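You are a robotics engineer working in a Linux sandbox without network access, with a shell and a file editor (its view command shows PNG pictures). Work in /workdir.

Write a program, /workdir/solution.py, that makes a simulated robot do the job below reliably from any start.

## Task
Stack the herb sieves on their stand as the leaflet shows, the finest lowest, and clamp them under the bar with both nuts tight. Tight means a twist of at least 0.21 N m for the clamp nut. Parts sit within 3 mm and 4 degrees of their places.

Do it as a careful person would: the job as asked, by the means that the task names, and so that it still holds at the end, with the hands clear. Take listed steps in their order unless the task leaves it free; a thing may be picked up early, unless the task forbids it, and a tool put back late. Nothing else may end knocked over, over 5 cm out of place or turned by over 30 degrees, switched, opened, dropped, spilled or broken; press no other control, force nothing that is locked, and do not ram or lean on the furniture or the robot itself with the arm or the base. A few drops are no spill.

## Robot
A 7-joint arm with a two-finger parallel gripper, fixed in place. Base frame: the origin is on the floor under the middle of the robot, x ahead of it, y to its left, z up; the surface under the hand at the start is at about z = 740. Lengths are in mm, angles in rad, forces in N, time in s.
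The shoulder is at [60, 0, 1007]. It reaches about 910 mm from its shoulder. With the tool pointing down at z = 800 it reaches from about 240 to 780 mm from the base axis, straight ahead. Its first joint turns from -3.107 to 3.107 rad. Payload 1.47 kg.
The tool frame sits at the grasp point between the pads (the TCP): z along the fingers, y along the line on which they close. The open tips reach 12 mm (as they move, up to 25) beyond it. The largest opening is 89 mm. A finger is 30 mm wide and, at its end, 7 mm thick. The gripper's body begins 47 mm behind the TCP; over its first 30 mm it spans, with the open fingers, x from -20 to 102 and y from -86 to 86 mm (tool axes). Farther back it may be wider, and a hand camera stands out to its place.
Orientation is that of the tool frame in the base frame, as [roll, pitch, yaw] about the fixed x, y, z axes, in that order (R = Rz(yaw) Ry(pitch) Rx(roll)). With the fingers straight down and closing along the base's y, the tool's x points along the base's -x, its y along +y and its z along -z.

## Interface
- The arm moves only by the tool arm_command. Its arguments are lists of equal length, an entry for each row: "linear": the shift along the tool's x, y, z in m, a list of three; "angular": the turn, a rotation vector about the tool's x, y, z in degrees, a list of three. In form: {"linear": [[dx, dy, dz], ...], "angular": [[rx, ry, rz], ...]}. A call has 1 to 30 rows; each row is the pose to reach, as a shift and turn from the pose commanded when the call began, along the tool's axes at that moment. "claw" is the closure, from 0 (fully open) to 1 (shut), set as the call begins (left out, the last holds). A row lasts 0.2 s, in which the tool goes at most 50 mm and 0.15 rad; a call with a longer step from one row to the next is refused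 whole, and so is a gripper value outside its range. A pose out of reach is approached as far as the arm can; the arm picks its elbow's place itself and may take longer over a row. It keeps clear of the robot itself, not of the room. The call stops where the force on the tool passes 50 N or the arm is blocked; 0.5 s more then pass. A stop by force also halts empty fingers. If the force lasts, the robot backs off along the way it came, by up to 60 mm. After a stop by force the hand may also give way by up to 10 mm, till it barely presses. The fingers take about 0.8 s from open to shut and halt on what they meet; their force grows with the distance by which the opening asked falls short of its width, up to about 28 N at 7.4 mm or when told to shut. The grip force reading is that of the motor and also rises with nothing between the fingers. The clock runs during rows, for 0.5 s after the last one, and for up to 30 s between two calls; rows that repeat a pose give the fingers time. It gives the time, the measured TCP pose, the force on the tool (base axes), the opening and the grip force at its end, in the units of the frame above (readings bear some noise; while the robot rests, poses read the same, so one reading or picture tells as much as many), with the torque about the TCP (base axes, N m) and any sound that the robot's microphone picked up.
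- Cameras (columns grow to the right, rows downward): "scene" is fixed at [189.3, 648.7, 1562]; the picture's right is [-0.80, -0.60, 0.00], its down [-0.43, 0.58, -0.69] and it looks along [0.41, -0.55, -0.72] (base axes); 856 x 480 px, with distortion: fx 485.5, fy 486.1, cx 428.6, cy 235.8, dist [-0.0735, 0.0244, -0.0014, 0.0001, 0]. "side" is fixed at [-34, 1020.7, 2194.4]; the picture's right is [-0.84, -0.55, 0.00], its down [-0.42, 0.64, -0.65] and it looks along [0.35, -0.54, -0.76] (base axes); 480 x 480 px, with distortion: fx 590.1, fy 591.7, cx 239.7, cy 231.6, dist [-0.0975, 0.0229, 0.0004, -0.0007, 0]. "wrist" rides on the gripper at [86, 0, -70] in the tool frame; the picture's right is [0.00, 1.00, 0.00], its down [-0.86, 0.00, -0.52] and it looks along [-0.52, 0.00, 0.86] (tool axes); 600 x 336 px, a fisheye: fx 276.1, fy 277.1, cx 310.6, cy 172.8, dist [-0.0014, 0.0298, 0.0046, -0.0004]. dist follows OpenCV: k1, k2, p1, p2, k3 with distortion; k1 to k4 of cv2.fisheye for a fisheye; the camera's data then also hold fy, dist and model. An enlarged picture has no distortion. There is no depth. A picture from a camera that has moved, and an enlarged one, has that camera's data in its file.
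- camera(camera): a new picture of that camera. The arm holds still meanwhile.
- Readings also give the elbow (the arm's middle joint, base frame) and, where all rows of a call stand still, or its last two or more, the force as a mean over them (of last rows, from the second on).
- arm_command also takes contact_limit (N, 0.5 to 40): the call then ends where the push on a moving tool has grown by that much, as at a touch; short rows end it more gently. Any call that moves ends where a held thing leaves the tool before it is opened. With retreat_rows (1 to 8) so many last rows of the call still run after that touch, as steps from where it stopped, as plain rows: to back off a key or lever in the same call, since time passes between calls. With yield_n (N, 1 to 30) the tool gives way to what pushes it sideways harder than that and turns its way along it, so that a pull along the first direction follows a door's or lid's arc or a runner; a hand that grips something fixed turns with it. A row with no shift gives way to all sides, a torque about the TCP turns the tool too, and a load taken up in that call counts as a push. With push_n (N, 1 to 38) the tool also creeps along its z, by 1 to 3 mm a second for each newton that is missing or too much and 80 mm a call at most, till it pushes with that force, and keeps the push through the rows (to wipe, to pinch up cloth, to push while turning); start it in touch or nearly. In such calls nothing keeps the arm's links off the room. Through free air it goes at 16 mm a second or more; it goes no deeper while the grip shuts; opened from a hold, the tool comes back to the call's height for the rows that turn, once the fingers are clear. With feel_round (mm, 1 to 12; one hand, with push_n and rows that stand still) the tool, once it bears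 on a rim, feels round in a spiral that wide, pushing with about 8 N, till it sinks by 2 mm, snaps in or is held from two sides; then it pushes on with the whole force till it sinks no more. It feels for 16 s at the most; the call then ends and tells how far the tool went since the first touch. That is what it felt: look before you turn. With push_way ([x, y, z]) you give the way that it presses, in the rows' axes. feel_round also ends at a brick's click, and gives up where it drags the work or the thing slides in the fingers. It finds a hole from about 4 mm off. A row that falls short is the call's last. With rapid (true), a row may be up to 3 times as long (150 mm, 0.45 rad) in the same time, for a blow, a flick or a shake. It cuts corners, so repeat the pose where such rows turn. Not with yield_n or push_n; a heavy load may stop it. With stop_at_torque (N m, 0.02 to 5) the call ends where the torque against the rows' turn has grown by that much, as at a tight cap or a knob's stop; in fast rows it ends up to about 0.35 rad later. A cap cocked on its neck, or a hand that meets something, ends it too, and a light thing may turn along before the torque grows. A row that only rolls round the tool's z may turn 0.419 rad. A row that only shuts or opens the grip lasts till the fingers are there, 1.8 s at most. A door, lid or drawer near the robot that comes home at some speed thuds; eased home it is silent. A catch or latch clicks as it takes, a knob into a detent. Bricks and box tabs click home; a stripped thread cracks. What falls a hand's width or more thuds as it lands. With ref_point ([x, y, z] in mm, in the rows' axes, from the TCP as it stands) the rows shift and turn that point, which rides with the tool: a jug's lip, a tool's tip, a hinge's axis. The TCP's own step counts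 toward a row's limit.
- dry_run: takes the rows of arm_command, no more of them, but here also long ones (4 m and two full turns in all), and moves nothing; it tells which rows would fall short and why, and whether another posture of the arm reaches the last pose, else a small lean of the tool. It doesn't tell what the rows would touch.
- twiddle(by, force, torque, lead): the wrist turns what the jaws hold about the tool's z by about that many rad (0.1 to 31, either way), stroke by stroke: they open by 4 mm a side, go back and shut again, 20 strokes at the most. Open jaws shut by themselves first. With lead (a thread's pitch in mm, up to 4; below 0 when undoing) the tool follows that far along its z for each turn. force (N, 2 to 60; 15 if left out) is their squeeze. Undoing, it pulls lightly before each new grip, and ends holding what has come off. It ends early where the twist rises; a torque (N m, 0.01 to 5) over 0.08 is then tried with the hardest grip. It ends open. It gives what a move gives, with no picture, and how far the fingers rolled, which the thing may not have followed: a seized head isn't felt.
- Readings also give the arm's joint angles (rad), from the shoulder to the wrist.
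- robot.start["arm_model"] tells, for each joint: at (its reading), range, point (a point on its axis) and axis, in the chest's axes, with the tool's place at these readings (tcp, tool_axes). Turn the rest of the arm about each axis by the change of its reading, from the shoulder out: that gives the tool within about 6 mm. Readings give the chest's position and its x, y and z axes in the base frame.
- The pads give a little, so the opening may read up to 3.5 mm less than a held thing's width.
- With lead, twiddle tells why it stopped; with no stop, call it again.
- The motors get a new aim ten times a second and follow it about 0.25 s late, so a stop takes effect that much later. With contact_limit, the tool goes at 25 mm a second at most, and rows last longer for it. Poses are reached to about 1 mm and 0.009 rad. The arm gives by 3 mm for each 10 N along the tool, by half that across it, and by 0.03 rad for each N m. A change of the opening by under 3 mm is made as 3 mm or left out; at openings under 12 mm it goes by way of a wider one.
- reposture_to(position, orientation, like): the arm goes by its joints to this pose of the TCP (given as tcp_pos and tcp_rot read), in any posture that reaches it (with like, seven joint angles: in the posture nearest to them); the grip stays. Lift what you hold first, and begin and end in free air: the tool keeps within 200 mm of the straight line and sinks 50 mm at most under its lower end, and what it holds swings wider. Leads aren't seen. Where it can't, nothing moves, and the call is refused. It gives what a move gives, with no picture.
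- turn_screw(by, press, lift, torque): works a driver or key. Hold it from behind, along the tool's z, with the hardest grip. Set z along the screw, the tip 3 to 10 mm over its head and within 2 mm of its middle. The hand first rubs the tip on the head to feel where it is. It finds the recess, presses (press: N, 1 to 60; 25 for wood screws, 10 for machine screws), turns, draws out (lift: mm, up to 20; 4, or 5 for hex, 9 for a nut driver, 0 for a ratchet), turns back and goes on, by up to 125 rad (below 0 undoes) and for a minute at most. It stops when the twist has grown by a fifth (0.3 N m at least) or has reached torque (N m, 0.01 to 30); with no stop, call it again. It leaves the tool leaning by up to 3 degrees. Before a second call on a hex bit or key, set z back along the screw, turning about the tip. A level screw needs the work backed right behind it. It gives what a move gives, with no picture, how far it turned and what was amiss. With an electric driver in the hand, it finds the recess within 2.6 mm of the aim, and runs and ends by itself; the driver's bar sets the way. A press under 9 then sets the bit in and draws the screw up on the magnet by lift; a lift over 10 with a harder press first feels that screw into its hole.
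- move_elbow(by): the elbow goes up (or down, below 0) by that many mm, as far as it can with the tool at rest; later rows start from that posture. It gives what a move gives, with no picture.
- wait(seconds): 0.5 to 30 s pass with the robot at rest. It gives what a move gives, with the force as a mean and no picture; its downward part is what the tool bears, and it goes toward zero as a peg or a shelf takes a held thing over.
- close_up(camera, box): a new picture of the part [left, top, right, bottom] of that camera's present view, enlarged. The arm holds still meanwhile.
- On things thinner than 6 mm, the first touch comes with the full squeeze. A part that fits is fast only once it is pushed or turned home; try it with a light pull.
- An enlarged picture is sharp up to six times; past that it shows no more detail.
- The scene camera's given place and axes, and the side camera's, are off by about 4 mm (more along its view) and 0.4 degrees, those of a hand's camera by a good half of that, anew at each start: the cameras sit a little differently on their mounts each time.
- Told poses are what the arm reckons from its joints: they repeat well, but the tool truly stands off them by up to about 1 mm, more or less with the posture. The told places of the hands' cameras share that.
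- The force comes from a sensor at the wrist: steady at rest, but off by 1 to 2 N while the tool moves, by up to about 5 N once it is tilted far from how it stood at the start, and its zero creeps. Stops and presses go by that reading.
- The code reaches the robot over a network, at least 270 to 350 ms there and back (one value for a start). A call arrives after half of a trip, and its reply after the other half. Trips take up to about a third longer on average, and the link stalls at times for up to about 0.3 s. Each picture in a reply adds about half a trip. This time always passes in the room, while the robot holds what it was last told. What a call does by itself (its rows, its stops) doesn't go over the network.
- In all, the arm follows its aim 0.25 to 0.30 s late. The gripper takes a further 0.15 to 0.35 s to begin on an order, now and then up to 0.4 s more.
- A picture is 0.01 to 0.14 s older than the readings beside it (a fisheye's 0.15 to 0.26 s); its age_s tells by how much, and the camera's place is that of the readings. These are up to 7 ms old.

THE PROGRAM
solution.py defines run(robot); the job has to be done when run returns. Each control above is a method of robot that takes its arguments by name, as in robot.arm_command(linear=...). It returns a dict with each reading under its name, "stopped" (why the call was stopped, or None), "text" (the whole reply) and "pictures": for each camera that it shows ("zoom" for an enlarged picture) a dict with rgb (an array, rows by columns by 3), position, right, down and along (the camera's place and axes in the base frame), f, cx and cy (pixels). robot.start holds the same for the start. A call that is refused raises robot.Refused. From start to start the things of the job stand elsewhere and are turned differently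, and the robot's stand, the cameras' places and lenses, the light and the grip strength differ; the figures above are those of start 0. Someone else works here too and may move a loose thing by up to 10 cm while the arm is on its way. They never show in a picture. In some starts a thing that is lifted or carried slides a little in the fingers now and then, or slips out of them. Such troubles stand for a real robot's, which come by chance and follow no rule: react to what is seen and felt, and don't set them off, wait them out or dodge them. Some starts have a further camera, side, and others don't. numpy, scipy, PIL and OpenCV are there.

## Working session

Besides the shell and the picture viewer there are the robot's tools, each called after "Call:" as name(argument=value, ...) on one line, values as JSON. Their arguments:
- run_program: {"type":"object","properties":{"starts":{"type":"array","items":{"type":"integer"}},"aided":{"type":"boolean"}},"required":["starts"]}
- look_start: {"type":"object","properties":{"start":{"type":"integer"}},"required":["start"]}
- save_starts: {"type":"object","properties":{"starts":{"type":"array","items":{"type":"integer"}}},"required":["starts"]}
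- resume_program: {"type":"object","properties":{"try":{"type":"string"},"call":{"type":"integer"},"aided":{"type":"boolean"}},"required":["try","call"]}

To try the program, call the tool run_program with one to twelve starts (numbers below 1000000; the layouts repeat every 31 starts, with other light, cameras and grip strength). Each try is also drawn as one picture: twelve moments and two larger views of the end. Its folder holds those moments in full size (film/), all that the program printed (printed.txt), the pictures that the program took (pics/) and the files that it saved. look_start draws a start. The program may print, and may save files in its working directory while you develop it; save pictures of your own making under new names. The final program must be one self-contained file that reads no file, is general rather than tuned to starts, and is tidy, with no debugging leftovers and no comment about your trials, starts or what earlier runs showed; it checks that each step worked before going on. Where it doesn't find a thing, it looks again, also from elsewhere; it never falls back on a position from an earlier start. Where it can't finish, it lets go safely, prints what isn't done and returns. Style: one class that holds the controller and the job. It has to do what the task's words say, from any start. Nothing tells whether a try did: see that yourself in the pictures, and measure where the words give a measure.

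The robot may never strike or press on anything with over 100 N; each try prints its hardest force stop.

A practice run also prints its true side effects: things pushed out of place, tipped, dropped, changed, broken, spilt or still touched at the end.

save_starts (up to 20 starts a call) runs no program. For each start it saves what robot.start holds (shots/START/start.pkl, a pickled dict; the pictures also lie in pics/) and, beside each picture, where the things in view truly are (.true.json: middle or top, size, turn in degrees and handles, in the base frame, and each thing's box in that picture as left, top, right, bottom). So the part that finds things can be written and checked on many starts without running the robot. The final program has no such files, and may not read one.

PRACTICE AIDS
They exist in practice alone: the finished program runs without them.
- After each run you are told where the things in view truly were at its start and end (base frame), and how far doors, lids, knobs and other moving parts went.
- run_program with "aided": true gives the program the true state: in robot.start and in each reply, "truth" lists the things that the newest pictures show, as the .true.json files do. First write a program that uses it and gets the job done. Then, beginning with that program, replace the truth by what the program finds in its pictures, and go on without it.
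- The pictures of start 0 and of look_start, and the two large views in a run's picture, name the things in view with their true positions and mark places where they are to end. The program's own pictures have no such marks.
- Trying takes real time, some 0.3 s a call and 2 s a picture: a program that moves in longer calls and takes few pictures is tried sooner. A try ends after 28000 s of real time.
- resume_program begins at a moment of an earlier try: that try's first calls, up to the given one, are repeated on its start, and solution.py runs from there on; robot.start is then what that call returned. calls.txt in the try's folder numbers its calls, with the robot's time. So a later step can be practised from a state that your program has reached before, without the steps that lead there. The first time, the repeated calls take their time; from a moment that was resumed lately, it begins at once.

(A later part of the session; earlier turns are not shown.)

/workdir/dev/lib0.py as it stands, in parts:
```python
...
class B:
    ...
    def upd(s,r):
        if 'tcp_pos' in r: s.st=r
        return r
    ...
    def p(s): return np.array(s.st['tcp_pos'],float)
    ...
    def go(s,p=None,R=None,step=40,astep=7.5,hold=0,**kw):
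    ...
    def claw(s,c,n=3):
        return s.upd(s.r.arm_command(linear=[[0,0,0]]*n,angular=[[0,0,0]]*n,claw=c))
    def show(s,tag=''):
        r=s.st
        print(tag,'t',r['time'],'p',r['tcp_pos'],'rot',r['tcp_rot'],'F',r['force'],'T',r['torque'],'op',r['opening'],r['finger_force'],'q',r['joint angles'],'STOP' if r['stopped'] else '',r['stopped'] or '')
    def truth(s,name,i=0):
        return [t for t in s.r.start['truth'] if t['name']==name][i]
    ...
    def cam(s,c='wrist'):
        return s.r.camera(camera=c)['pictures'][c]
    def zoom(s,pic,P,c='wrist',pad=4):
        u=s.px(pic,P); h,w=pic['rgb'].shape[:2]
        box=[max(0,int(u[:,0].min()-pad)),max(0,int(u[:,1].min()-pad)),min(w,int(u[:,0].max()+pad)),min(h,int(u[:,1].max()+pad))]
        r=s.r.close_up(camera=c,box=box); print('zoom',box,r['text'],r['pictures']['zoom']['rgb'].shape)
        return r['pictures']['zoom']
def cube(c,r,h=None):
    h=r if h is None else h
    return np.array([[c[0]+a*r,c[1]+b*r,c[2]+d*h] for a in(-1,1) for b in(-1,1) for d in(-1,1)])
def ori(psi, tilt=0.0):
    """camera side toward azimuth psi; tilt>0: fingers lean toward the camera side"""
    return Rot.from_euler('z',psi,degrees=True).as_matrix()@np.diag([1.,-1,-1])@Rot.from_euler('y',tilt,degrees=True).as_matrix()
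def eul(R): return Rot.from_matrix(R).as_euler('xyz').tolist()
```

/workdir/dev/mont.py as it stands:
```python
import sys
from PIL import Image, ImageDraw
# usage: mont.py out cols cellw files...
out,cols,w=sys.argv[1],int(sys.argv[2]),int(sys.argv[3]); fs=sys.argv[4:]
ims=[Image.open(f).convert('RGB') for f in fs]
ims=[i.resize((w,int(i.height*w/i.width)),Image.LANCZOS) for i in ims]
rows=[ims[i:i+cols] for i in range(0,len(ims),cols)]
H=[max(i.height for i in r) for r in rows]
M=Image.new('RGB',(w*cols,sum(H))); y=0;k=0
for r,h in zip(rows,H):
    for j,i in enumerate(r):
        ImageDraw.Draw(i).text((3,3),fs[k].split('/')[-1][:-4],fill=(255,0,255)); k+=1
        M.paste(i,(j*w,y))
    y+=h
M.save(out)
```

Call:
run_program(starts=[0], aided=true)

```text
start 0: the program ran to its end; ended at 79 s after 49 calls; force stops 0; side effects: none; picture: runs/004_start0/film.png
truly, at the start (base frame, mm): sieve stand middle [554.0, -31.0, 832.0], turned 179.0 degrees; catch pan middle [424.0, -387.0, 756.0], turned 154.0 degrees; blue sieve middle [733.0, 399.0, 756.0], turned 49.0 degrees; green sieve middle [573.0, -225.0, 756.0], turned -90.0 degrees; yellow sieve middle [706.0, -224.0, 756.0], turned -80.0 degrees; red sieve middle [797.0, -423.0, 756.0], turned -132.0 degrees; sieve lid middle [700.0, 245.0, 756.0], turned 19.0 degrees; clamp bar middle [602.0, 128.0, 747.0], turned -14.0 degrees; clamp nut middle [453.0, 368.0, 748.0], turned 105.0 degrees; clamp nut middle [539.0, 449.0, 748.0], turned 139.0 degrees
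truly, at the end (base frame, mm): sieve stand middle [554.0, -31.0, 832.0], turned 179.0 degrees; catch pan middle [424.0, -387.0, 756.0], turned 154.0 degrees; blue sieve middle [733.0, 399.0, 756.0], turned 49.0 degrees; green sieve middle [573.0, -225.0, 756.0], turned -90.0 degrees; yellow sieve middle [706.0, -224.0, 756.0], turned -80.0 degrees; red sieve middle [797.0, -423.0, 756.0], turned -132.0 degrees; sieve lid middle [700.0, 245.0, 756.0], turned 19.0 degrees; clamp bar middle [602.0, 128.0, 747.0], turned -14.0 degrees; clamp nut middle [453.0, 368.0, 748.0], turned 105.0 degrees; clamp nut middle [539.0, 449.0, 748.0], turned 139.0 degrees
, 1.045] F [0.1, -0.4, -0.7] T [0.07, 0.02, -0.01] op 44.9 0.0 q [0.229, -0.169, 0.298, 2.421, 0.063, 0.881, -0.562]  
0.4 t 50.8 p [400.0, 200.5, 900.0] rot [3.14, -0.002, 1.045] F [0.1, -0.4, -0.5] T [0.07, 0.02, -0.01] op 52.8 0.0 q [0.229, -0.169, 0.298, 2.421, 0.063, 0.881, -0.562]  
0.3 t 52.3 p [400.0, 200.5, 900.0] rot [3.14, -0.002, 1.045] F [0.1, -0.2, -0.6] T [0.04, 0.02, -0.01] op 62.0 0.1 q [0.229, -0.169, 0.298, 2.421, 0.063, 0.881, -0.562]  
0.2 t 53.7 p [400.0, 200.5, 900.0] rot [3.14, -0.002, 1.045] F [0.2, -0.2, -0.7] T [0.03, 0.03, -0.01] op 70.9 0.0 q [0.229, -0.169, 0.298, 2.421, 0.063, 0.881, -0.562]  
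0.1 t 55.2 p [400.0, 200.5, 900.0] rot [3.14, -0.002, 1.045] F [0.0, -0.2, -0.6] T [0.04, 0.01, -0.01] op 80.0 0.0 q [0.229, -0.169, 0.298, 2.421, 0.063, 0.881, -0.562]  
0.0 t 56.6 p [400.0, 200.5, 900.0] rot [3.14, -0.002, 1.045] F [0.1, -0.2, -0.6] T [0.03, 0.01, -0.01] op 88.8 0.0 q [0.229, -0.169, 0.298, 2.421, 0.063, 0.881, -0.562]  
zoom [425, 168, 571, 357] 2.51 times; it has an f, cx and cy of its own (479, 856, 3)
 t 59.3 p [560.2, 299.2, 898.7] rot [3.14, 0.002, 0.351] F [0.0, -0.4, -0.4] T [0.06, 0.02, -0.02] op 88.8 0.0 q [0.321, 0.452, 0.262, 1.653, -0.131, 1.056, 0.274]  
 t 61.3 p [699.2, 380.5, 861.1] rot [-3.138, -0.611, 0.523] F [-0.6, -0.8, -1.1] T [0.13, -0.13, 0.02] op 88.8 0.1 q [0.358, 0.742, 0.197, 1.562, -0.387, 0.251, 0.283]  
zoom [209, 79, 410, 280] 2.71 times; it has an f, cx and cy of its own (600, 600, 3)
 t 64.2 p [559.4, 300.9, 1000.1] rot [3.136, -0.01, 0.348] F [-0.3, 0.0, -0.4] T [0.0, -0.02, -0.01] op 88.8 0.1 q [0.297, 0.38, 0.314, 1.47, -0.127, 1.302, 0.274]  
 t 68.2 p [499.9, -300.4, 1001.4] rot [-3.14, 0.01, -0.349] F [0.0, -0.3, -0.3] T [0.04, 0.0, -0.02] op 88.8 0.1 q [-0.377, 0.208, -0.248, 1.691, 0.052, 1.262, -0.286]  
 t 71.5 p [760.2, -400.6, 861.9] rot [3.137, -0.616, -0.525] F [-0.6, -0.6, -0.3] T [0.05, -0.09, 0.05] op 88.8 0.1 q [-0.403, 0.967, -0.175, 1.159, 0.25, 0.415, -0.129]  
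zoom [210, 75, 410, 276] 2.73 times; it has an f, cx and cy of its own (600, 600, 3)
 t 75.6 p [499.7, -301.7, 997.9] rot [3.138, 0.002, -0.347] F [0.1, -0.2, -0.2] T [0.04, 0.01, -0.01] op 88.8 0.1 q [-0.384, 0.201, -0.239, 1.71, 0.047, 1.237, -0.286]  
 t 77.9 p [500.1, -400.3, 856.8] rot [-3.137, 0.511, -0.344] F [-0.3, 0.2, -0.8] T [-0.01, 0.01, 0.0] op 88.8 0.0 q [-0.616, 1.232, -0.239, 0.426, 0.038, 1.974, -0.401]  
zoom [228, 77, 403, 212] 3.18 times; it has an f, cx and cy of its own (600, 600, 3)
```

```bash
cd /workdir; cut -c1-700 runs/004_start0/printed.txt | head -36; cd runs/004_start0/pics; ls *.png | tr '\n' ' '; python3 ../../../dev/mont.py /tmp/a.png 2 600 $(ls *zoom.png)
```

```text
{'at': [-0.79255, -0.26162, 0.34872, 1.96978, 0.08954, 1.41843, 2.67297], 'range': [[-3.05433, 3.05433], [-2.02458, 2.05949], [-3.05433, 3.05433], [-0.05236, 3.15905], [-3.05433, 3.05433], [-1.65806, 3.10669], [-3.05433, 3.05433]], 'point': [[60.0, 0.0, 0.0], [60.0, 0.0, 0.0], [6.8, 54.0, 283.0], [53.0, 32.6, 295.8], [368.7, -119.3, 320.3], [368.7, -119.3, 320.3], [436.5, -153.6, 223.3]], 'axis': [[0.0, 0.0, 1.0], [0.7122, 0.702, 0.0], [-0.1816, 0.1842, 0.966], [0.4376, 0.8948, -0.0884], [0.882, -0.4463, -0.1512], [0.4515, 0.8923, 0.0001], [0.0005, -0.0002, -1.0]], 'slides': [False, False, False, False, False, False, False], 'tcp': [436.6, -153.7, 73.5], 'tool_axes': [[-1.0, -0.0002, -0.0005
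time: 4.2
tcp_pos: [449.9, -100.0, 1050.3]
tcp_rot: [-3.141, -0.004, -0.002]
force: [-0.1, -0.6, -0.2]
torque: [0.1, 0.0, 0.0]
opening: 88.8
finger_force: 0.1
joint angles: [-0.236, -0.262, -0.014, 2.075, -0.003, 1.326, -0.246]
elbow: [35.0, 4.9, 1303.9]
chest position: [-0.0, 0.0, 1007.0]
chest axes: [[1.0, 0.0, 0.0], [0.0, 1.0, 0.0], [0.0, 0.0, 1.0]]
0 t 6.3 p [553.6, -30.3, 1009.2] rot [3.14, 0.007, 0.004] F [0.3, -0.2, 0.0] T [0.03, 0.03, 0.0] op 88.8 0.0 q [-0.148, 0.065, 0.091, 1.841, -0.007, 1.243, -0.059]  
45 t 8.8 p [554.4, -30.9, 1009.9] rot [-3.14, 0.0, 0.784] F [-0.1, -0.3, -0.5] T [0.04, -0.02, -0.01] op 88.8 0.0 q [-0.166, 0.063, 0.106, 1.843, -0.005, 1.237, -0.841]  
90 t 11.0 p [553.8, -31.8, 1009.9] rot [-3.141, -0.002, 1.573] F [0.3, -0.5, 0.0] T [0.07, 0.06, -0.01] op 88.8 0.0 q [-0.183, 0.059, 0.122, 1.847, -0.005, 1.236, -1.632]  
135 t 13.5 p [554.4, -30.4, 1010.2] rot [3.136, 0.005, 2.355] F [-0.1, -0.6, 0.2] T [0.09, -0.01, 0.0] op 88.8 0.1 q [-0.195, 0.056, 0.138, 1.852, -0.007, 1.227, -2.41]  
90 t 15.6 p [553.2, -31.9, 1009.8] rot [-3.138, 0.006, 1.567] F [-0.1, -0.2, 0.1] T [0.02, -0.01, 0.0] op 88.8 0.0 q [-0.173, 0.061, 0.113, 1.847, -0.012, 1.237, -1.621]  
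0 t 19.2 p [554.1, -30.9, 1009.9] rot [-3.14, 0.0, 0.0] F [0.0, -0.2, -0.2] T [0.03, 0.01, 0.0] op 88.8 0.0 q [-0.127, 0.061, 0.066, 1.845, -0.002, 1.237, -0.061]  
-90 t 23.1 p [554.5, -30.8, 1010.1] rot [-3.138, 0.002, -1.567] F [-0.2, -0.3, 0.3] T [0.05, -0.02, 0.0] op 88.8 0.0 q [-0.084, 0.059, 0.021, 1.847, 0.0, 1.232, 1.506]  
-135 t 25.9 p [554.2, -30.8, 1009.6] rot [-3.141, -0.005, -2.356] F [0.2, 0.2, -0.5] T [-0.02, 0.04, -0.01] op 88.8 0.1 q [-0.061, 0.065, 0.0, 1.841, -0.003, 1.241, 2.297]  
0 t 30.3 p [554.0, -31.2, 1010.3] rot [-3.142, 0.002, 0.0] F [-0.4, -0.4, -0.3] T [0.05, -0.06, 0.0] op 88.8 0.0 q [-0.11, 0.061, 0.049, 1.843, -0.003, 1.239, -0.061]  
 t 33.0 p [399.8, 201.0, 1011.2] rot [3.14, 0.002, -0.002] F [0.1, -0.1, -0.2] T [0.03, 0.02, -0.01] op 88.8 0.0 q [0.143, -0.295, 0.349, 2.196, 0.105, 1.227, 0.445]  
 t 34.6 p [400.9, 200.2, 900.2] rot [-3.137, 0.004, -0.525] F [0.1, -0.4, -0.7] T [0.07, 0.02, -0.01] op 88.8 0.2 q [0.08, -0.176, 0.44, 2.419, 0.105, 0.883, 0.972]  
 t 37.7 p [400.6, 200.1, 900.0] rot [-3.135, 0.003, -0.522] F [0.0, -0.5, -0.2] T [0.08, 0.01, 0.0] op 0.0 20.3 q [0.08, -0.18, 0.44, 2.423, 0.105, 0.881, 0.969]  
zoom [425, 168, 570, 356] 2.53 times; it has an f, cx and cy of its own (479, 856, 3)
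 t 41.4 p [399.6, 199.9, 900.1] rot [3.14, -0.002, 1.045] F [0.2, -0.6, -0.6] T [0.08, 0.03, -0.01] op 0.0 19.5 q [0.229, -0.171, 0.297, 2.424, 0.063, 0.881, -0.564]  
zoom [425, 168, 571, 357] 2.51 times; it has an f, cx and cy of its own (479, 856, 3)
0.9 t 43.8 p [400.0, 200.5, 900.0] rot [3.14, -0.002, 1.045] F [0.2, -0.4, -0.5] T [0.07, 0.03, -0.01] op 10.0 0.1 q [0.229, -0.169, 0.298, 2.421, 0.063, 0.881, -0.562]  
0.8 t 45.2 p [400.0, 200.5, 900.0] rot [3.14, -0.002, 1.045] F [0.1, -0.2, -0.5] T [0.03, 0.03, -0.01] op 17.9 0.0 q [0.229, -0.169, 0.298, 2.421, 0.063, 0.881, -0.562]  
0.7 t 46.6 p [400.0, 200.5, 900.0] rot [3.14, -0.002, 1.045] F [0.3, -0.3, -0.7] T [0.06, 0.05, -0.01] op 26.8 0.2 q [0.229, -0.169, 0.298, 2.421, 0.063, 0.881, -0.562]  
0.6 t 48.1 p [400.0, 200.5, 900.0] rot [3.14, -0.002, 1.045] F [0.1, -0.1, -0.7] T [0.02, 0.02, -0.01] op 36.0 0.1 q [0.229, -0.169, 0.298, 2.421, 0.063, 0.881, -0.562]  
0.5 t 49.6 p [400.0, 200.5, 900.0] rot [3.14, -0.002, 1.045] F [0.1, -0.4, -0.7] T [0.07, 0.02, -0.01] op 44.9 0.0 q [0.229, -0.169, 0.298, 2.421, 0.063, 0.881, -0.562]  
0.4 t 50.8 p [400.0, 200.5, 900.0] rot [3.14, -0.002, 1.045] F [0.1, -0.4, -0.5] T [0.07, 0.02, -0.01] op 52.8 0.0 q [0.229, -0.169, 0.298, 2.421, 0.063, 0.881, -0.562]  
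0.3 t 52.3 p [400.0, 200.5, 900.0] rot [3.14, -0.002, 1.045] F [0.1, -0.2, -0.6] T [0.04, 0.02, -0.01] op 62.0 0.1 q [0.229, -0.169, 0.298, 2.421, 0.063, 0.881, -0.562]  
0.2 t 53.7 p [400.0, 200.5, 900.0] rot [3.14, -0.002, 1.045] F [0.2, -0.2, -0.7] T [0.03, 0.03, -0.01] op 70.9 0.0 q [0.229, -0.169, 0.298, 2.421, 0.063, 0.881, -0.562]  
0.1 t 55.2 p [400.0, 200.5, 900.0] rot [3.14, -0.002, 1.045] F [0.0, -0.2, -0.6] T [0.04, 0.01, -0.01] op 80.0 0.0 q [0.229, -0.169, 0.298, 2.421, 0.063, 0.881, -0.562]  
000_scene.png 000_side.png 000_wrist.png 002_wrist.png 005_wrist.png 008_wrist.png 012_wrist.png 015_wrist.png 017_wrist.png 021_wrist.png 025_scene.png 027_zoom.png 030_zoom.png 031_wrist.png 044_zoom.png 048_wrist.png 049_zoom.png 054_wrist.png 055_zoom.png 059_wrist.png 060_zoom.png 
```

View /tmp/a.png

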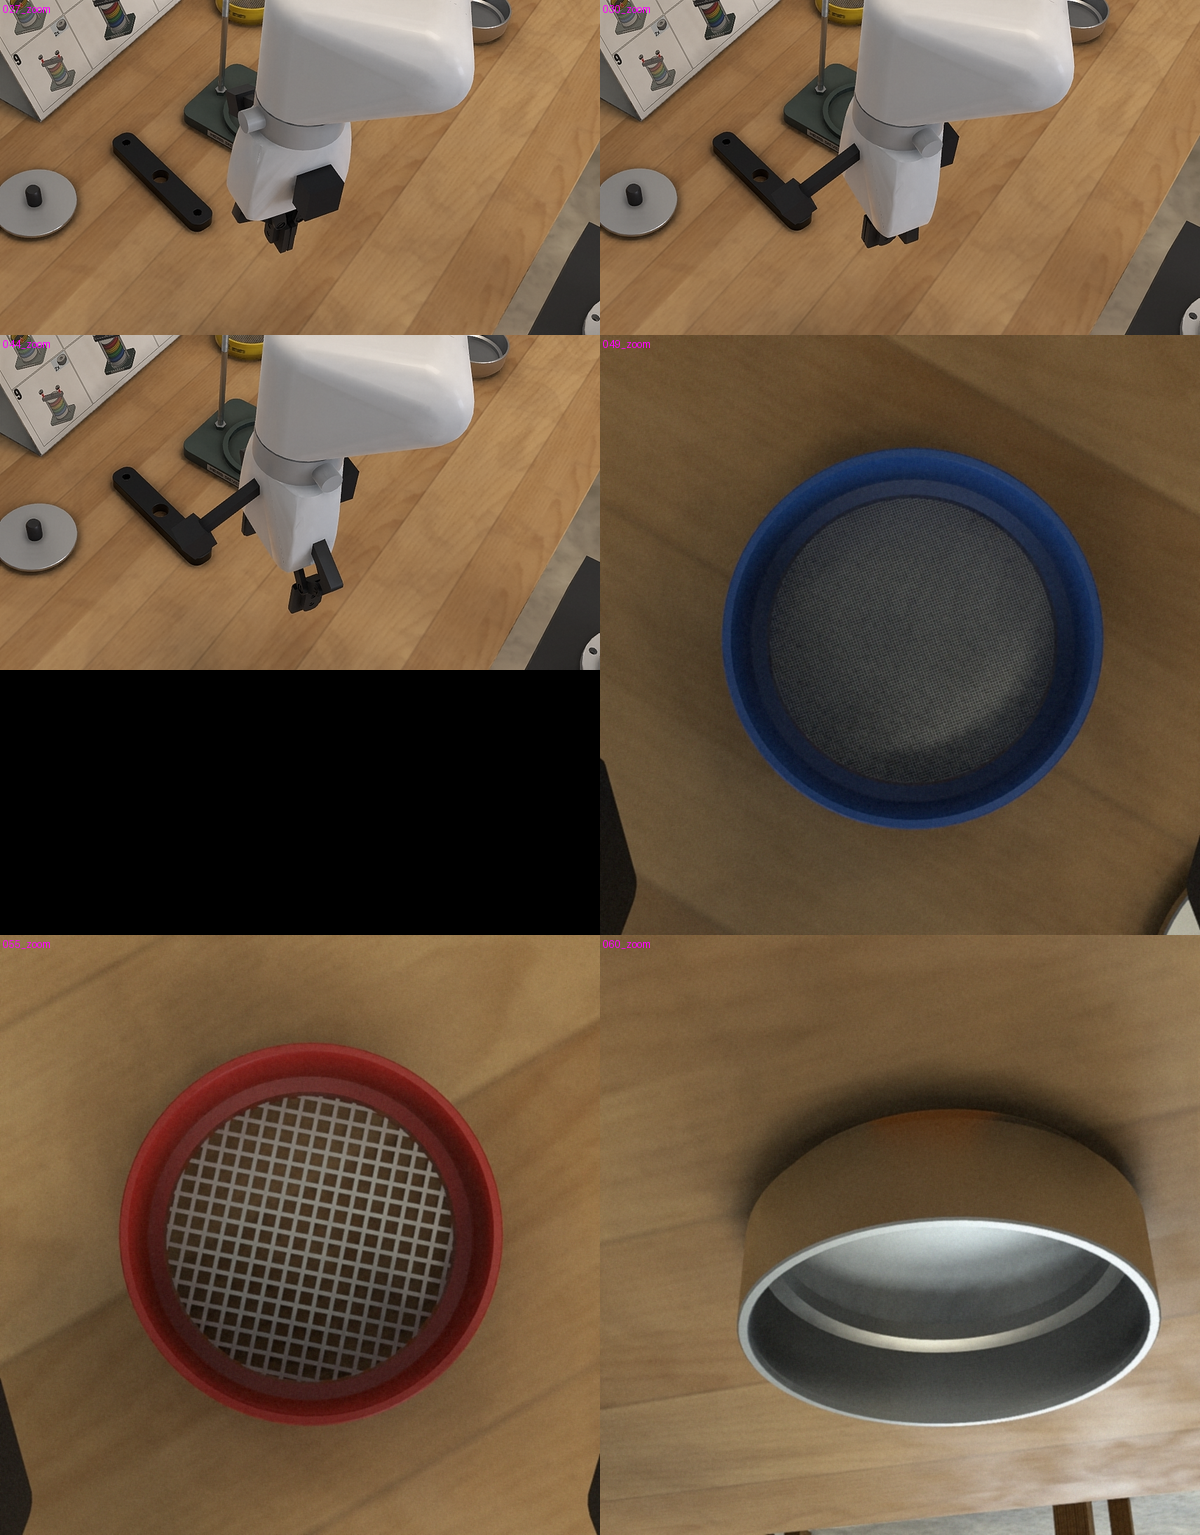

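```bash
cd /workdir; cat > dev/vt.py <<'EOF'
import numpy as np, cv2, json
from PIL import Image
np.set_printoptions(precision=2, suppress=True, linewidth=160)
def load(p):
    d=json.load(open(p+'.json'))
    for k in ('position','right','down','along','dist'):
        if k in d: d[k]=np.array(d[k],float)
    d['rgb']=np.array(Image.open(p+'.png').convert('RGB')); return d
def px(pic,P):
    P=np.asarray(P,float); sh=P.shape[:-1]; P=P.reshape(-1,3)-pic['position']
    c=P@np.array([pic['right'],pic['down'],pic['along']]).T
    x=c[:,0]/c[:,2]; y=c[:,1]/c[:,2]
    if pic.get('model')=='fisheye':
        r=np.hypot(c[:,0],c[:,1])+1e-9; th=np.arctan2(r,c[:,2]); k=pic['dist']
        td=th*(1+k[0]*th**2+k[1]*th**4+k[2]*th**6+k[3]*th**8); x=c[:,0]/r*td; y=c[:,1]/r*td
    elif pic.get('model')=='radial':
        k=pic['dist']; r2=x*x+y*y; g=1+k[0]*r2+k[1]*r2*r2+k[4]*r2**3
        x,y=x*g+2*k[2]*x*y+k[3]*(r2+2*x*x), y*g+k[2]*(r2+2*y*y)+2*k[3]*x*y
    return np.c_[pic['f']*x+pic['cx'],pic.get('fy',pic['f'])*y+pic['cy']].reshape(*sh,2)
def rect(pic,c,half,n=500,grid=None):
    g=np.linspace(-half,half,n); X,Y=np.meshgrid(g,g)
    u=px(pic,np.stack([c[0]+X,c[1]-Y,c[2]+0*X],-1)).astype(np.float32)
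    im=cv2.remap(pic['rgb'],u[...,0],u[...,1],cv2.INTER_CUBIC)
    if grid:
        for k in np.arange(-(half//grid),half//grid+1):
            i=int(round((k*grid+half)/(2*half)*(n-1)))
            im[n//2-4:n//2+5,min(i,n-1)]=(255,0,255); im[min(i,n-1),n//2-4:n//2+5]=(255,0,255)
    return im
def ray(pic,u):
    u=np.atleast_2d(u).astype(float); x=(u[:,0]-pic['cx'])/pic['f']; y=(u[:,1]-pic['cy'])/pic.get('fy',pic['f'])
    if pic.get('model')=='fisheye':
        td=np.hypot(x,y)+1e-12; th=td.copy(); k=pic['dist']
        for _ in range(20): th=td/(1+k[0]*th**2+k[1]*th**4+k[2]*th**6+k[3]*th**8)
        c=np.c_[x/td*np.sin(th),y/td*np.sin(th),np.cos(th)]
    else: c=np.c_[x,y,np.ones_like(x)]
    return c@np.array([pic['right'],pic['down'],pic['along']])
def onz(pic,u,z):
    d=ray(pic,u); return pic['position']+d*((z-pic['position'][2])/d[:,2])[:,None]
EOF
cat > /tmp/t.py <<'EOF'
import sys; sys.path.insert(0,'/workdir/dev')
from vt import *
A='/workdir/runs/003_start0/pics/'; Bq='/workdir/runs/004_start0/pics/'
ims=[rect(load(A+'005_zoom'),[554,-31,760],80,grid=10),rect(load(A+'006_zoom'),[484,-30,925],10,grid=1),rect(load(A+'029_zoom'),[453,368,756],20,grid=5),
 rect(load(A+'032_zoom'),[700,245,750],60,grid=10),rect(load(A+'036_zoom'),[602,128,755],90,grid=10),rect(load(Bq+'055_zoom'),[797,-423,773],60,grid=10)]
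Image.fromarray(np.vstack([np.hstack(ims[:3]),np.hstack(ims[3:])])).save('/tmp/a.png')
EOF
python3 /tmp/t.py
```

```text
(no output)
```

View /tmp/a.png

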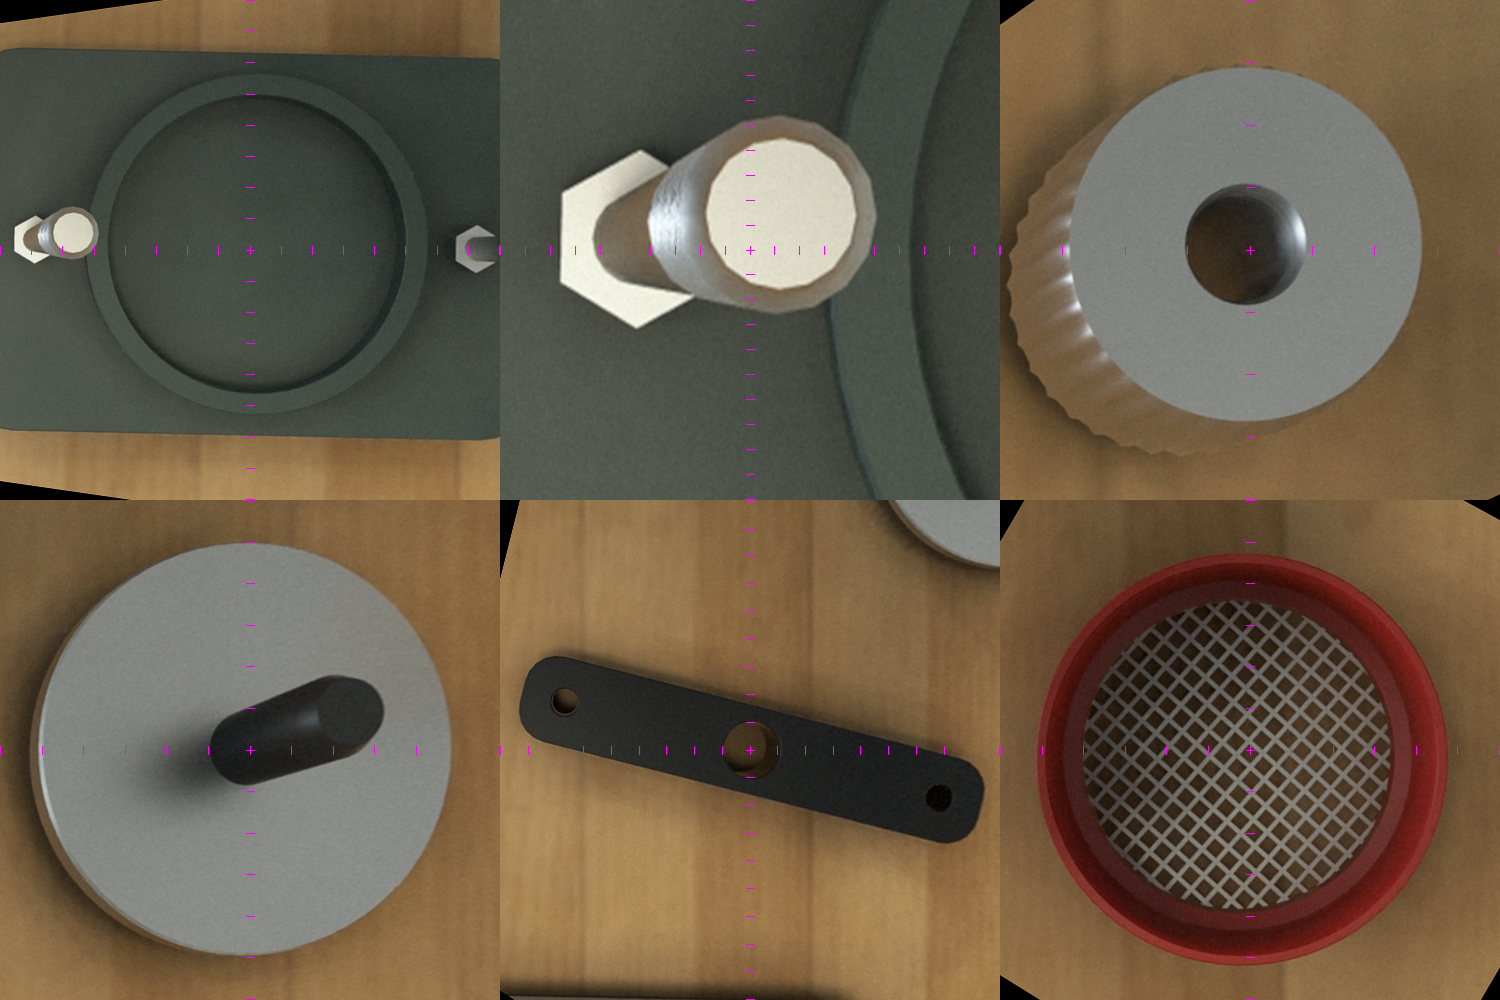

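```bash
cd /workdir; cat > dev/e3.py <<'EOF'
def az(p): return np.degrees(np.arctan2(p[1],p[0]-60))
def near(a,ref,per=180): return ref+(a-ref+per/2)%per-per/2
def run(robot):
    b=B(robot)
    def fine(p,R):
        b.go(p,R); b.go(p,R)
    def tr(name,i=0):
        b.cam('scene'); r=robot.camera(camera='side')
        return [t for t in r['truth'] if t['name']==name]
    b.upd(robot.reposture_to(position=[450,0,1050],orientation=eul(ori(0)),like=[0,0,0,1.8,0,1.3,0]))
    st=b.truth('sieve stand'); S=np.array(st['centre']); al=near(st['yaw'],0); ax=ori(al)[:,0]
    ztop=761
    for name in ['catch pan','blue sieve','green sieve','yellow sieve','red sieve']:
        c=np.array(b.truth(name)['centre'])
        psi=az(c)+(80 if az(c)<0 else -80); R=ori(psi); y=R[:,1]
        s=1 if y@(c-[60,0,756])>0 else -1
        g=c-s*48.5*y
        b.go([g[0],g[1],1010],R,claw=0.75); fine([g[0],g[1],840],R)
        pic=b.cam(); b.zoom(pic,cube(c,55,17))
        b.go([g[0],g[1],781],R,step=15,contact_limit=6); b.show(name+' down')
        b.claw(1.0,2); b.show('grip')
        b.go([g[0],g[1],820],R,step=15); b.upd(robot.wait(seconds=0.5)); b.show('lift'); b.cam()
        b.go([g[0],g[1],1010],R)
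        R=ori(al); y=R[:,1]; g=S-s*48.5*y
        b.go([g[0],g[1],1010],R); fine([g[0],g[1],ztop+41+12],R); b.show('hover'); b.cam()
        b.go([g[0],g[1],ztop+41-14],R,step=2,contact_limit=5); b.show('placed'); b.upd(robot.wait(seconds=0.5)); b.show('rest')
        z=b.p[2]
        b.claw(0.8,2); b.show('open')
        b.go(b.p+[0,0,50],R,step=15); b.cam()
        t=tr(name); print(t); ztop=t[0]['foot_top_z'][1]
        b.go([g[0],g[1],1010],R)
    c=np.array(b.truth('sieve lid')['centre']); R=ori(az(c))
    b.go([c[0],c[1],1010],R,claw=0.5); fine([c[0],c[1],840],R); pic=b.cam(); b.zoom(pic,cube(c,55,17))
    b.go([c[0],c[1],779],R,step=15,contact_limit=6); b.show('lid down'); b.claw(1.0,2); b.show('grip')
    b.go([c[0],c[1],820],R,step=15); b.upd(robot.wait(seconds=0.5)); b.show('lift'); b.cam()
    b.go([c[0],c[1],1010],R); R=ori(al); b.go([S[0],S[1],1010],R); fine([S[0],S[1],ztop+39+12],R); b.cam()
    b.go([S[0],S[1],ztop+39-14],R,step=2,contact_limit=5); b.show('placed'); b.claw(0.6,2); b.go(b.p+[0,0,50],R,step=15); b.cam()
    t=tr('sieve lid'); print(t)
    b.go([S[0],S[1],1010],R)
    t=b.truth('clamp bar'); c=np.array(t['centre']); R=ori(near(t['yaw'],az(c)))
    b.go([c[0],c[1],1010],R,claw=0.35); fine([c[0],c[1],860],R); pic=b.cam(); b.zoom(pic,cube(c,80,8))
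    b.go([c[0],c[1],768],R,step=15,contact_limit=6); b.show('bar down'); b.claw(1.0,2); b.show('grip')
    b.go([c[0],c[1],820],R,step=15); b.upd(robot.wait(seconds=0.5)); b.show('lift'); b.cam()
    b.go([c[0],c[1],1010],R); R=ori(al); b.go([S[0],S[1],1010],R); fine([S[0],S[1],925+28+6],R); pic=b.cam(); b.zoom(pic,cube(S*[1,1,0]+[0,0,940]+70*ax,18,8))
    b.show('bar hover')
EOF
cat dev/lib0.py dev/e3.py > solution.py
```

```text
(no output)
```

Call:
run_program(starts=[8], aided=true)

```text
start 8: the program ran to its end; ended at 255 s after 154 calls; force stops 2, the hardest at 50 N; side effects: sieve bar is still touched; picture: runs/005_start8/film.png
truly, at the start (base frame, mm): sieve stand middle [578.0, -20.0, 832.0], turned -84.0 degrees; catch pan middle [392.0, -528.0, 756.0], turned 28.0 degrees; blue sieve middle [446.0, 206.0, 756.0], turned 33.0 degrees; green sieve middle [435.0, -278.0, 756.0], turned 179.0 degrees; yellow sieve middle [673.0, -341.0, 756.0], turned -170.0 degrees; red sieve middle [593.0, -481.0, 756.0], turned 180.0 degrees; sieve lid middle [645.0, 170.0, 756.0], turned 56.0 degrees; clamp bar middle [716.0, -151.0, 747.0], turned -116.0 degrees; clamp nut middle [768.0, 147.0, 748.0], turned -133.0 degrees; clamp nut middle [697.0, 278.0, 748.0], turned 47.0 degrees
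truly, at the end (base frame, mm): sieve stand middle [578.0, -20.0, 832.0], turned -84.0 degrees; catch pan middle [579.0, -20.0, 775.0], turned -78.0 degrees; blue sieve middle [579.0, -20.0, 801.0], turned 0.0 degrees; green sieve middle [580.0, -20.0, 827.0], turned 51.0 degrees; yellow sieve middle [581.0, -20.0, 853.0], turned 55.0 degrees; red sieve middle [631.0, -535.0, 756.0], turned 180.0 degrees; sieve lid middle [582.0, -20.0, 880.0], turned -50.0 degrees; clamp bar middle [579.0, -21.0, 935.0], turned 96.0 degrees; clamp nut middle [768.0, 147.0, 748.0], turned -133.0 degrees; clamp nut middle [697.0, 278.0, 748.0], turned 47.0 degrees; leaflet middle [893.0, -155.0, 873.0], turned -88.0 degrees
0] op 0.0 22.3 q [0.426, 0.436, -0.531, 1.735, 0.255, 1.038, 1.269]  
rest t 183.5 p [626.6, -14.8, 897.2] rot [-3.14, 0.004, -1.463] F [-0.4, 0.2, 0.3] T [-0.03, -0.05, 0.0] op 0.0 22.7 q [0.426, 0.436, -0.531, 1.735, 0.255, 1.038, 1.269]  
open t 185.2 p [626.6, -14.8, 897.1] rot [-3.14, 0.004, -1.463] F [-0.2, 0.2, 0.3] T [-0.03, -0.02, 0.0] op 18.0 0.1 q [0.426, 0.436, -0.531, 1.735, 0.255, 1.038, 1.269]  
[{'name': 'red sieve', 'centre': [631.0, -535.0, 756.0], 'size': [100.0, 100.0, 33.0], 'yaw': 180.0, 'tilt': 0, 'foot_top_z': [740.0, 773.0]}]
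zoom [208, 45, 438, 258] 2.27 times; it has an f, cx and cy of its own (600, 600, 3)
lid down t 202.1 p [645.2, 169.6, 778.7] rot [3.142, 0.0, 0.283] F [-0.2, 0.1, 0.1] T [-0.01, -0.03, 0.0] op 44.0 0.0 q [0.428, 0.702, -0.176, 1.614, 0.152, 0.84, -0.093]  
grip t 204.0 p [645.2, 169.5, 778.9] rot [3.142, 0.0, 0.283] F [-0.1, 0.0, 0.3] T [0.02, -0.02, 0.0] op 18.0 27.7 q [0.426, 0.702, -0.176, 1.614, 0.154, 0.84, -0.094]  
lift t 207.0 p [644.3, 170.5, 819.9] rot [3.142, 0.0, 0.283] F [-0.3, -0.1, -1.1] T [0.01, -0.05, -0.01] op 17.6 28.2 q [0.433, 0.634, -0.183, 1.6, 0.136, 0.92, -0.082]  
placed t 218.2 p [581.7, -20.3, 899.2] rot [-3.138, 0.0, -1.468] F [-1.6, 0.0, 0.6] T [0.01, -0.06, -0.02] op 17.6 28.0 q [0.443, 0.272, -0.52, 1.943, 0.164, 0.963, 1.312] STOP stopped in row 3: the force on the tool changed by as much as was asked; the commanded pose now lies on the row's line, as far along as the tool got
[{'name': 'sieve lid', 'centre': [582.0, -20.0, 880.0], 'size': [100.0, 100.0, 33.0], 'yaw': -50.0, 'tilt': 0, 'foot_top_z': [864.0, 897.0]}]
zoom [157, 0, 444, 255] 1.64 times; it has an f, cx and cy of its own (600, 600, 3)
bar down t 238.1 p [716.8, -150.9, 768.0] rot [3.138, -0.004, 1.115] F [-0.3, -0.1, 0.0] T [0.02, -0.04, 0.0] op 58.0 0.0 q [-0.122, 0.949, -0.162, 1.206, 0.161, 0.997, -1.421]  
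grip t 240.5 p [716.8, -150.9, 768.0] rot [3.14, -0.003, 1.121] F [-0.2, 0.0, -0.1] T [0.09, -0.1, 0.0] op 32.0 27.8 q [-0.124, 0.949, -0.161, 1.204, 0.161, 0.997, -1.426]  
lift t 243.6 p [715.7, -150.9, 820.1] rot [3.14, -0.003, 1.121] F [-0.3, 0.0, -2.2] T [0.01, -0.05, -0.01] op 32.0 27.8 q [-0.126, 0.871, -0.164, 1.189, 0.145, 1.091, -1.417]  
zoom [244, 9, 384, 144] 3.70 times; it has an f, cx and cy of its own (600, 600, 3)
bar hover t 253.5 p [578.8, -20.2, 959.3] rot [-3.14, 0.005, -1.466] F [-0.5, 0.2, -2.0] T [-0.02, -0.08, 0.0] op 32.0 28.3 q [0.443, 0.194, -0.522, 1.854, 0.112, 1.121, 1.346]
```

```bash
cd /workdir; sed -e 's/ q \[[^]]*\]//' -e "s/'size'.*'yaw/'yaw/" -e 's/; the commanded.*//' runs/005_start8/printed.txt | cut -c1-230 | head -52; ls runs/005_start8/pics/*.png | xargs -n1 basename | tr '\n' ' '
```

```text
zoom [270, 40, 507, 261] 1.99 times; it has an f, cx and cy of its own (600, 600, 3)
catch pan down t 14.2 p [373.7, -483.5, 780.9] rot [-3.142, 0.004, 0.387] F [0.0, -0.3, 0.2] T [0.03, 0.0, 0.0] op 22.0 0.0  
grip t 16.1 p [373.8, -483.5, 781.6] rot [-3.136, -0.005, 0.387] F [0.2, -0.2, 0.2] T [0.02, 0.02, 0.0] op 5.2 26.6  
lift t 19.0 p [373.5, -482.5, 819.3] rot [-3.14, 0.002, 0.387] F [0.2, 0.0, -1.3] T [0.06, 0.05, 0.0] op 5.2 26.7  
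hover t 28.6 p [625.6, -14.4, 813.4] rot [-3.142, -0.001, -1.468] F [0.5, -0.3, -0.9] T [0.06, 0.0, 0.0] op 5.2 26.7  
placed t 31.2 p [625.7, -14.2, 806.4] rot [3.14, 0.0, -1.461] F [-1.7, 0.5, -0.4] T [0.03, 0.05, -0.03] op 4.8 26.7 STOP stopped in row 7: the force on the tool changed by as much as was asked
rest t 32.6 p [625.6, -14.2, 806.4] rot [3.141, -0.001, -1.461] F [-0.6, 0.2, -0.1] T [-0.01, 0.0, -0.02] op 5.2 27.6  
open t 34.3 p [626.5, -14.9, 806.3] rot [-3.136, 0.005, -1.459] F [0.1, -0.2, 0.0] T [0.02, 0.01, 0.0] op 18.0 0.0  
[{'name': 'catch pan', 'centre': [578.0, -20.0, 775.0], 'yaw': -78.0, 'tilt': 0, 'foot_top_z': [759.0, 792.0]}]
zoom [127, 37, 363, 267] 2.04 times; it has an f, cx and cy of its own (600, 600, 3)
blue sieve down t 50.7 p [408.2, 176.5, 781.0] rot [-3.141, 0.0, -0.906] F [0.3, -0.1, 0.4] T [0.01, 0.04, 0.0] op 22.0 0.0  
grip t 52.5 p [408.0, 176.4, 781.0] rot [-3.141, -0.002, -0.904] F [0.1, 0.0, 0.4] T [0.0, 0.05, 0.01] op 5.2 26.6  
lift t 56.2 p [407.3, 176.1, 819.3] rot [-3.141, -0.002, -0.913] F [0.3, -0.2, -0.8] T [0.0, 0.07, -0.01] op 5.2 27.0  
hover t 63.8 p [530.2, -24.3, 844.4] rot [3.14, -0.003, -1.461] F [0.3, -0.4, -0.2] T [0.04, 0.07, 0.0] op 5.2 26.3  
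placed t 67.7 p [529.6, -25.0, 825.8] rot [-3.14, 0.002, -1.472] F [-0.2, -0.3, 0.9] T [-0.02, 0.03, -0.01] op 5.2 26.8 STOP stopped in row 13: the force on the tool changed by as much as was asked
rest t 69.0 p [529.6, -24.9, 825.8] rot [3.141, 0.002, -1.472] F [-0.2, -0.5, 0.7] T [-0.01, 0.04, -0.01] op 5.2 26.6  
open t 70.7 p [529.6, -24.9, 825.8] rot [3.141, 0.002, -1.472] F [0.2, -0.2, 0.3] T [0.03, 0.03, 0.0] op 18.0 0.0  
[{'name': 'blue sieve', 'centre': [577.0, -21.0, 801.0], 'yaw': 0.0, 'tilt': 0, 'foot_top_z': [785.0, 818.0]}]
zoom [256, 32, 499, 265] 1.96 times; it has an f, cx and cy of its own (600, 600, 3)
green sieve down t 87.5 p [401.7, -243.3, 780.6] rot [-3.139, -0.003, 0.759] F [0.0, 0.0, 0.4] T [0.01, 0.0, 0.0] op 22.0 0.0  
grip t 89.2 p [401.5, -243.2, 780.6] rot [-3.139, -0.003, 0.759] F [-0.1, -0.2, 0.4] T [0.02, 0.0, -0.01] op 5.2 27.2  
lift t 92.1 p [402.0, -242.8, 819.8] rot [-3.14, 0.003, 0.759] F [-0.1, 0.0, -0.9] T [0.02, 0.02, -0.01] op 5.2 27.4  
hover t 101.6 p [626.8, -14.6, 871.6] rot [-3.142, 0.002, -1.468] F [0.0, -0.2, -0.5] T [0.03, -0.03, -0.01] op 5.2 27.1  
placed t 105.7 p [626.1, -14.9, 851.8] rot [-3.142, 0.0, -1.468] F [-0.2, 0.1, 0.8] T [-0.06, 0.01, -0.01] op 5.2 27.2 STOP stopped in row 13: the force on the tool changed by as much as was asked
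rest t 107.0 p [626.1, -14.9, 851.8] rot [-3.142, 0.0, -1.468] F [0.0, 0.1, 0.5] T [-0.05, 0.03, -0.01] op 5.2 26.5  
open t 108.7 p [626.2, -14.8, 851.8] rot [-3.142, 0.0, -1.468] F [0.1, 0.0, 0.3] T [0.0, 0.02, 0.0] op 18.0 0.2  
[{'name': 'green sieve', 'centre': [579.0, -20.0, 827.0], 'yaw': 51.0, 'tilt': 0, 'foot_top_z': [811.0, 844.0]}]
zoom [255, 33, 496, 267] 1.99 times; it has an f, cx and cy of its own (600, 600, 3)
yellow sieve down t 125.0 p [635.4, -310.5, 780.8] rot [3.14, -0.002, 0.889] F [0.0, 0.2, 0.3] T [-0.03, 0.0, 0.0] op 22.0 0.1  
grip t 126.9 p [635.3, -310.6, 780.9] rot [3.14, -0.002, 0.889] F [-0.1, 0.2, 0.5] T [-0.01, 0.04, -0.01] op 5.2 26.5  
lift t 130.0 p [635.5, -310.4, 819.8] rot [-3.142, 0.007, 0.888] F [0.1, 0.3, -0.6] T [-0.02, 0.04, 0.0] op 5.2 26.5  
hover t 139.6 p [625.4, -14.7, 895.7] rot [-3.141, -0.002, -1.464] F [0.0, 0.2, -0.7] T [-0.02, -0.04, 0.0] op 5.2 26.5  
placed t 143.4 p [626.2, -15.3, 877.9] rot [-3.141, -0.002, -1.464] F [-0.2, 0.3, 0.6] T [0.0, -0.03, -0.01] op 5.2 26.6 STOP stopped in row 13: the force on the tool changed by as much as was asked
rest t 144.8 p [626.2, -15.2, 877.9] rot [-3.141, -0.002, -1.464] F [-0.1, 0.2, 0.3] T [0.0, -0.02, -0.01] op 5.2 26.8  
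open t 146.4 p [626.3, -15.3, 877.9] rot [-3.141, -0.002, -1.464] F [0.0, 0.1, 0.1] T [-0.02, 0.01, 0.0] op 18.0 0.0  
[{'name': 'yellow sieve', 'centre': [580.0, -22.0, 853.0], 'yaw': 55.0, 'tilt': 0, 'foot_top_z': [837.0, 870.0]}]
zoom [257, 31, 502, 265] 1.93 times; it has an f, cx and cy of its own (600, 600, 3)
red sieve down t 163.6 p [562.8, -442.5, 780.9] rot [3.141, 0.0, 0.666] F [0.0, 0.2, 0.1] T [-0.03, 0.0, -0.01] op 22.0 0.0  
grip t 165.5 p [562.9, -442.1, 781.0] rot [3.141, 0.0, 0.666] F [-0.1, 0.2, 0.0] T [-0.03, -0.01, -0.01] op 0.0 23.2  
lift t 168.3 p [563.6, -442.8, 819.6] rot [-3.136, 0.002, 0.658] F [-0.4, 0.2, 0.0] T [-0.02, -0.05, -0.01] op 0.0 22.3  
hover t 177.9 p [626.4, -14.9, 923.2] rot [3.138, -0.004, -1.463] F [-0.2, 0.2, 0.3] T [-0.02, -0.02, 0.0] op 0.0 22.6  
placed t 182.2 p [626.7, -14.8, 897.0] rot [-3.14, 0.004, -1.463] F [-0.4, 0.2, 0.1] T [-0.03, -0.05, 0.0] op 0.0 22.3  
rest t 183.5 p [626.6, -14.8, 897.2] rot [-3.14, 0.004, -1.463] F [-0.4, 0.2, 0.3] T [-0.03, -0.05, 0.0] op 0.0 22.7  
open t 185.2 p [626.6, -14.8, 897.1] rot [-3.14, 0.004, -1.463] F [-0.2, 0.2, 0.3] T [-0.03, -0.02, 0.0] op 18.0 0.1  
[{'name': 'red sieve', 'centre': [631.0, -535.0, 756.0], 'yaw': 180.0, 'tilt': 0, 'foot_top_z': [740.0, 773.0]}]
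zoom [208, 45, 438, 258] 2.27 times; it has an f, cx and cy of its own (600, 600, 3)
lid down t 202.1 p [645.2, 169.6, 778.7] rot [3.142, 0.0, 0.283] F [-0.2, 0.1, 0.1] T [-0.01, -0.03, 0.0] op 44.0 0.0  
grip t 204.0 p [645.2, 169.5, 778.9] rot [3.142, 0.0, 0.283] F [-0.1, 0.0, 0.3] T [0.02, -0.02, 0.0] op 18.0 27.7  
lift t 207.0 p [644.3, 170.5, 819.9] rot [3.142, 0.0, 0.283] F [-0.3, -0.1, -1.1] T [0.01, -0.05, -0.01] op 17.6 28.2  
placed t 218.2 p [581.7, -20.3, 899.2] rot [-3.138, 0.0, -1.468] F [-1.6, 0.0, 0.6] T [0.01, -0.06, -0.02] op 17.6 28.0 STOP stopped in row 3: the force on the tool changed by as much as was asked
[{'name': 'sieve lid', 'centre': [582.0, -20.0, 880.0], 'yaw': -50.0, 'tilt': 0, 'foot_top_z': [864.0, 897.0]}]
zoom [157, 0, 444, 255] 1.64 times; it has an f, cx and cy of its own (600, 600, 3)
000_scene.png 000_side.png 000_wrist.png 006_wrist.png 007_zoom.png 013_wrist.png 020_wrist.png 026_wrist.png 028_scene.png 029_side.png 035_wrist.png 036_zoom.png 043_wrist.png 049_wrist.png 055_wrist.png 056_scene.png 057_side.png 063_wrist.png 064_zoom.png 070_wrist.png 077_wrist.png 083_wrist.png 084_scene.png 085_side.png 091_wrist.png 092_zoom.png 098_wrist.png 105_wrist.png 111_wrist.png 112_scene.png 113_side.png 119_wrist.png 120_zoom.png 126_wrist.png 132_wrist.png 138_wrist.png 139_scene.png 140_side.png 145_wrist.png 147_zoom.png 152_wrist.png 158_wrist.png 163_wrist.png 164_scene.png 165_side.png 170_wrist.png 171_zoom.png 177_wrist.png 183_wrist.png 184_zoom.png 
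```

```bash
cd /workdir; sed -n '148,163p' runs/005_start8/calls.txt | cut -c1-200; cd runs/005_start8/pics; python3 ../../../dev/mont.py /tmp/a.png 3 600 006_wrist.png 013_wrist.png 020_wrist.png 026_wrist.png 049_wrist.png 055_wrist.png 105_wrist.png 111_wrist.png 152_wrist.png 163_wrist.png 177_wrist.png 183_wrist.png
```

```text
148 243.9 s camera
149 246.1 s arm_command
150 251.0 s arm_command
151 252.4 s arm_command
152 253.5 s arm_command
153 253.9 s camera
154 254.4 s close_up
```

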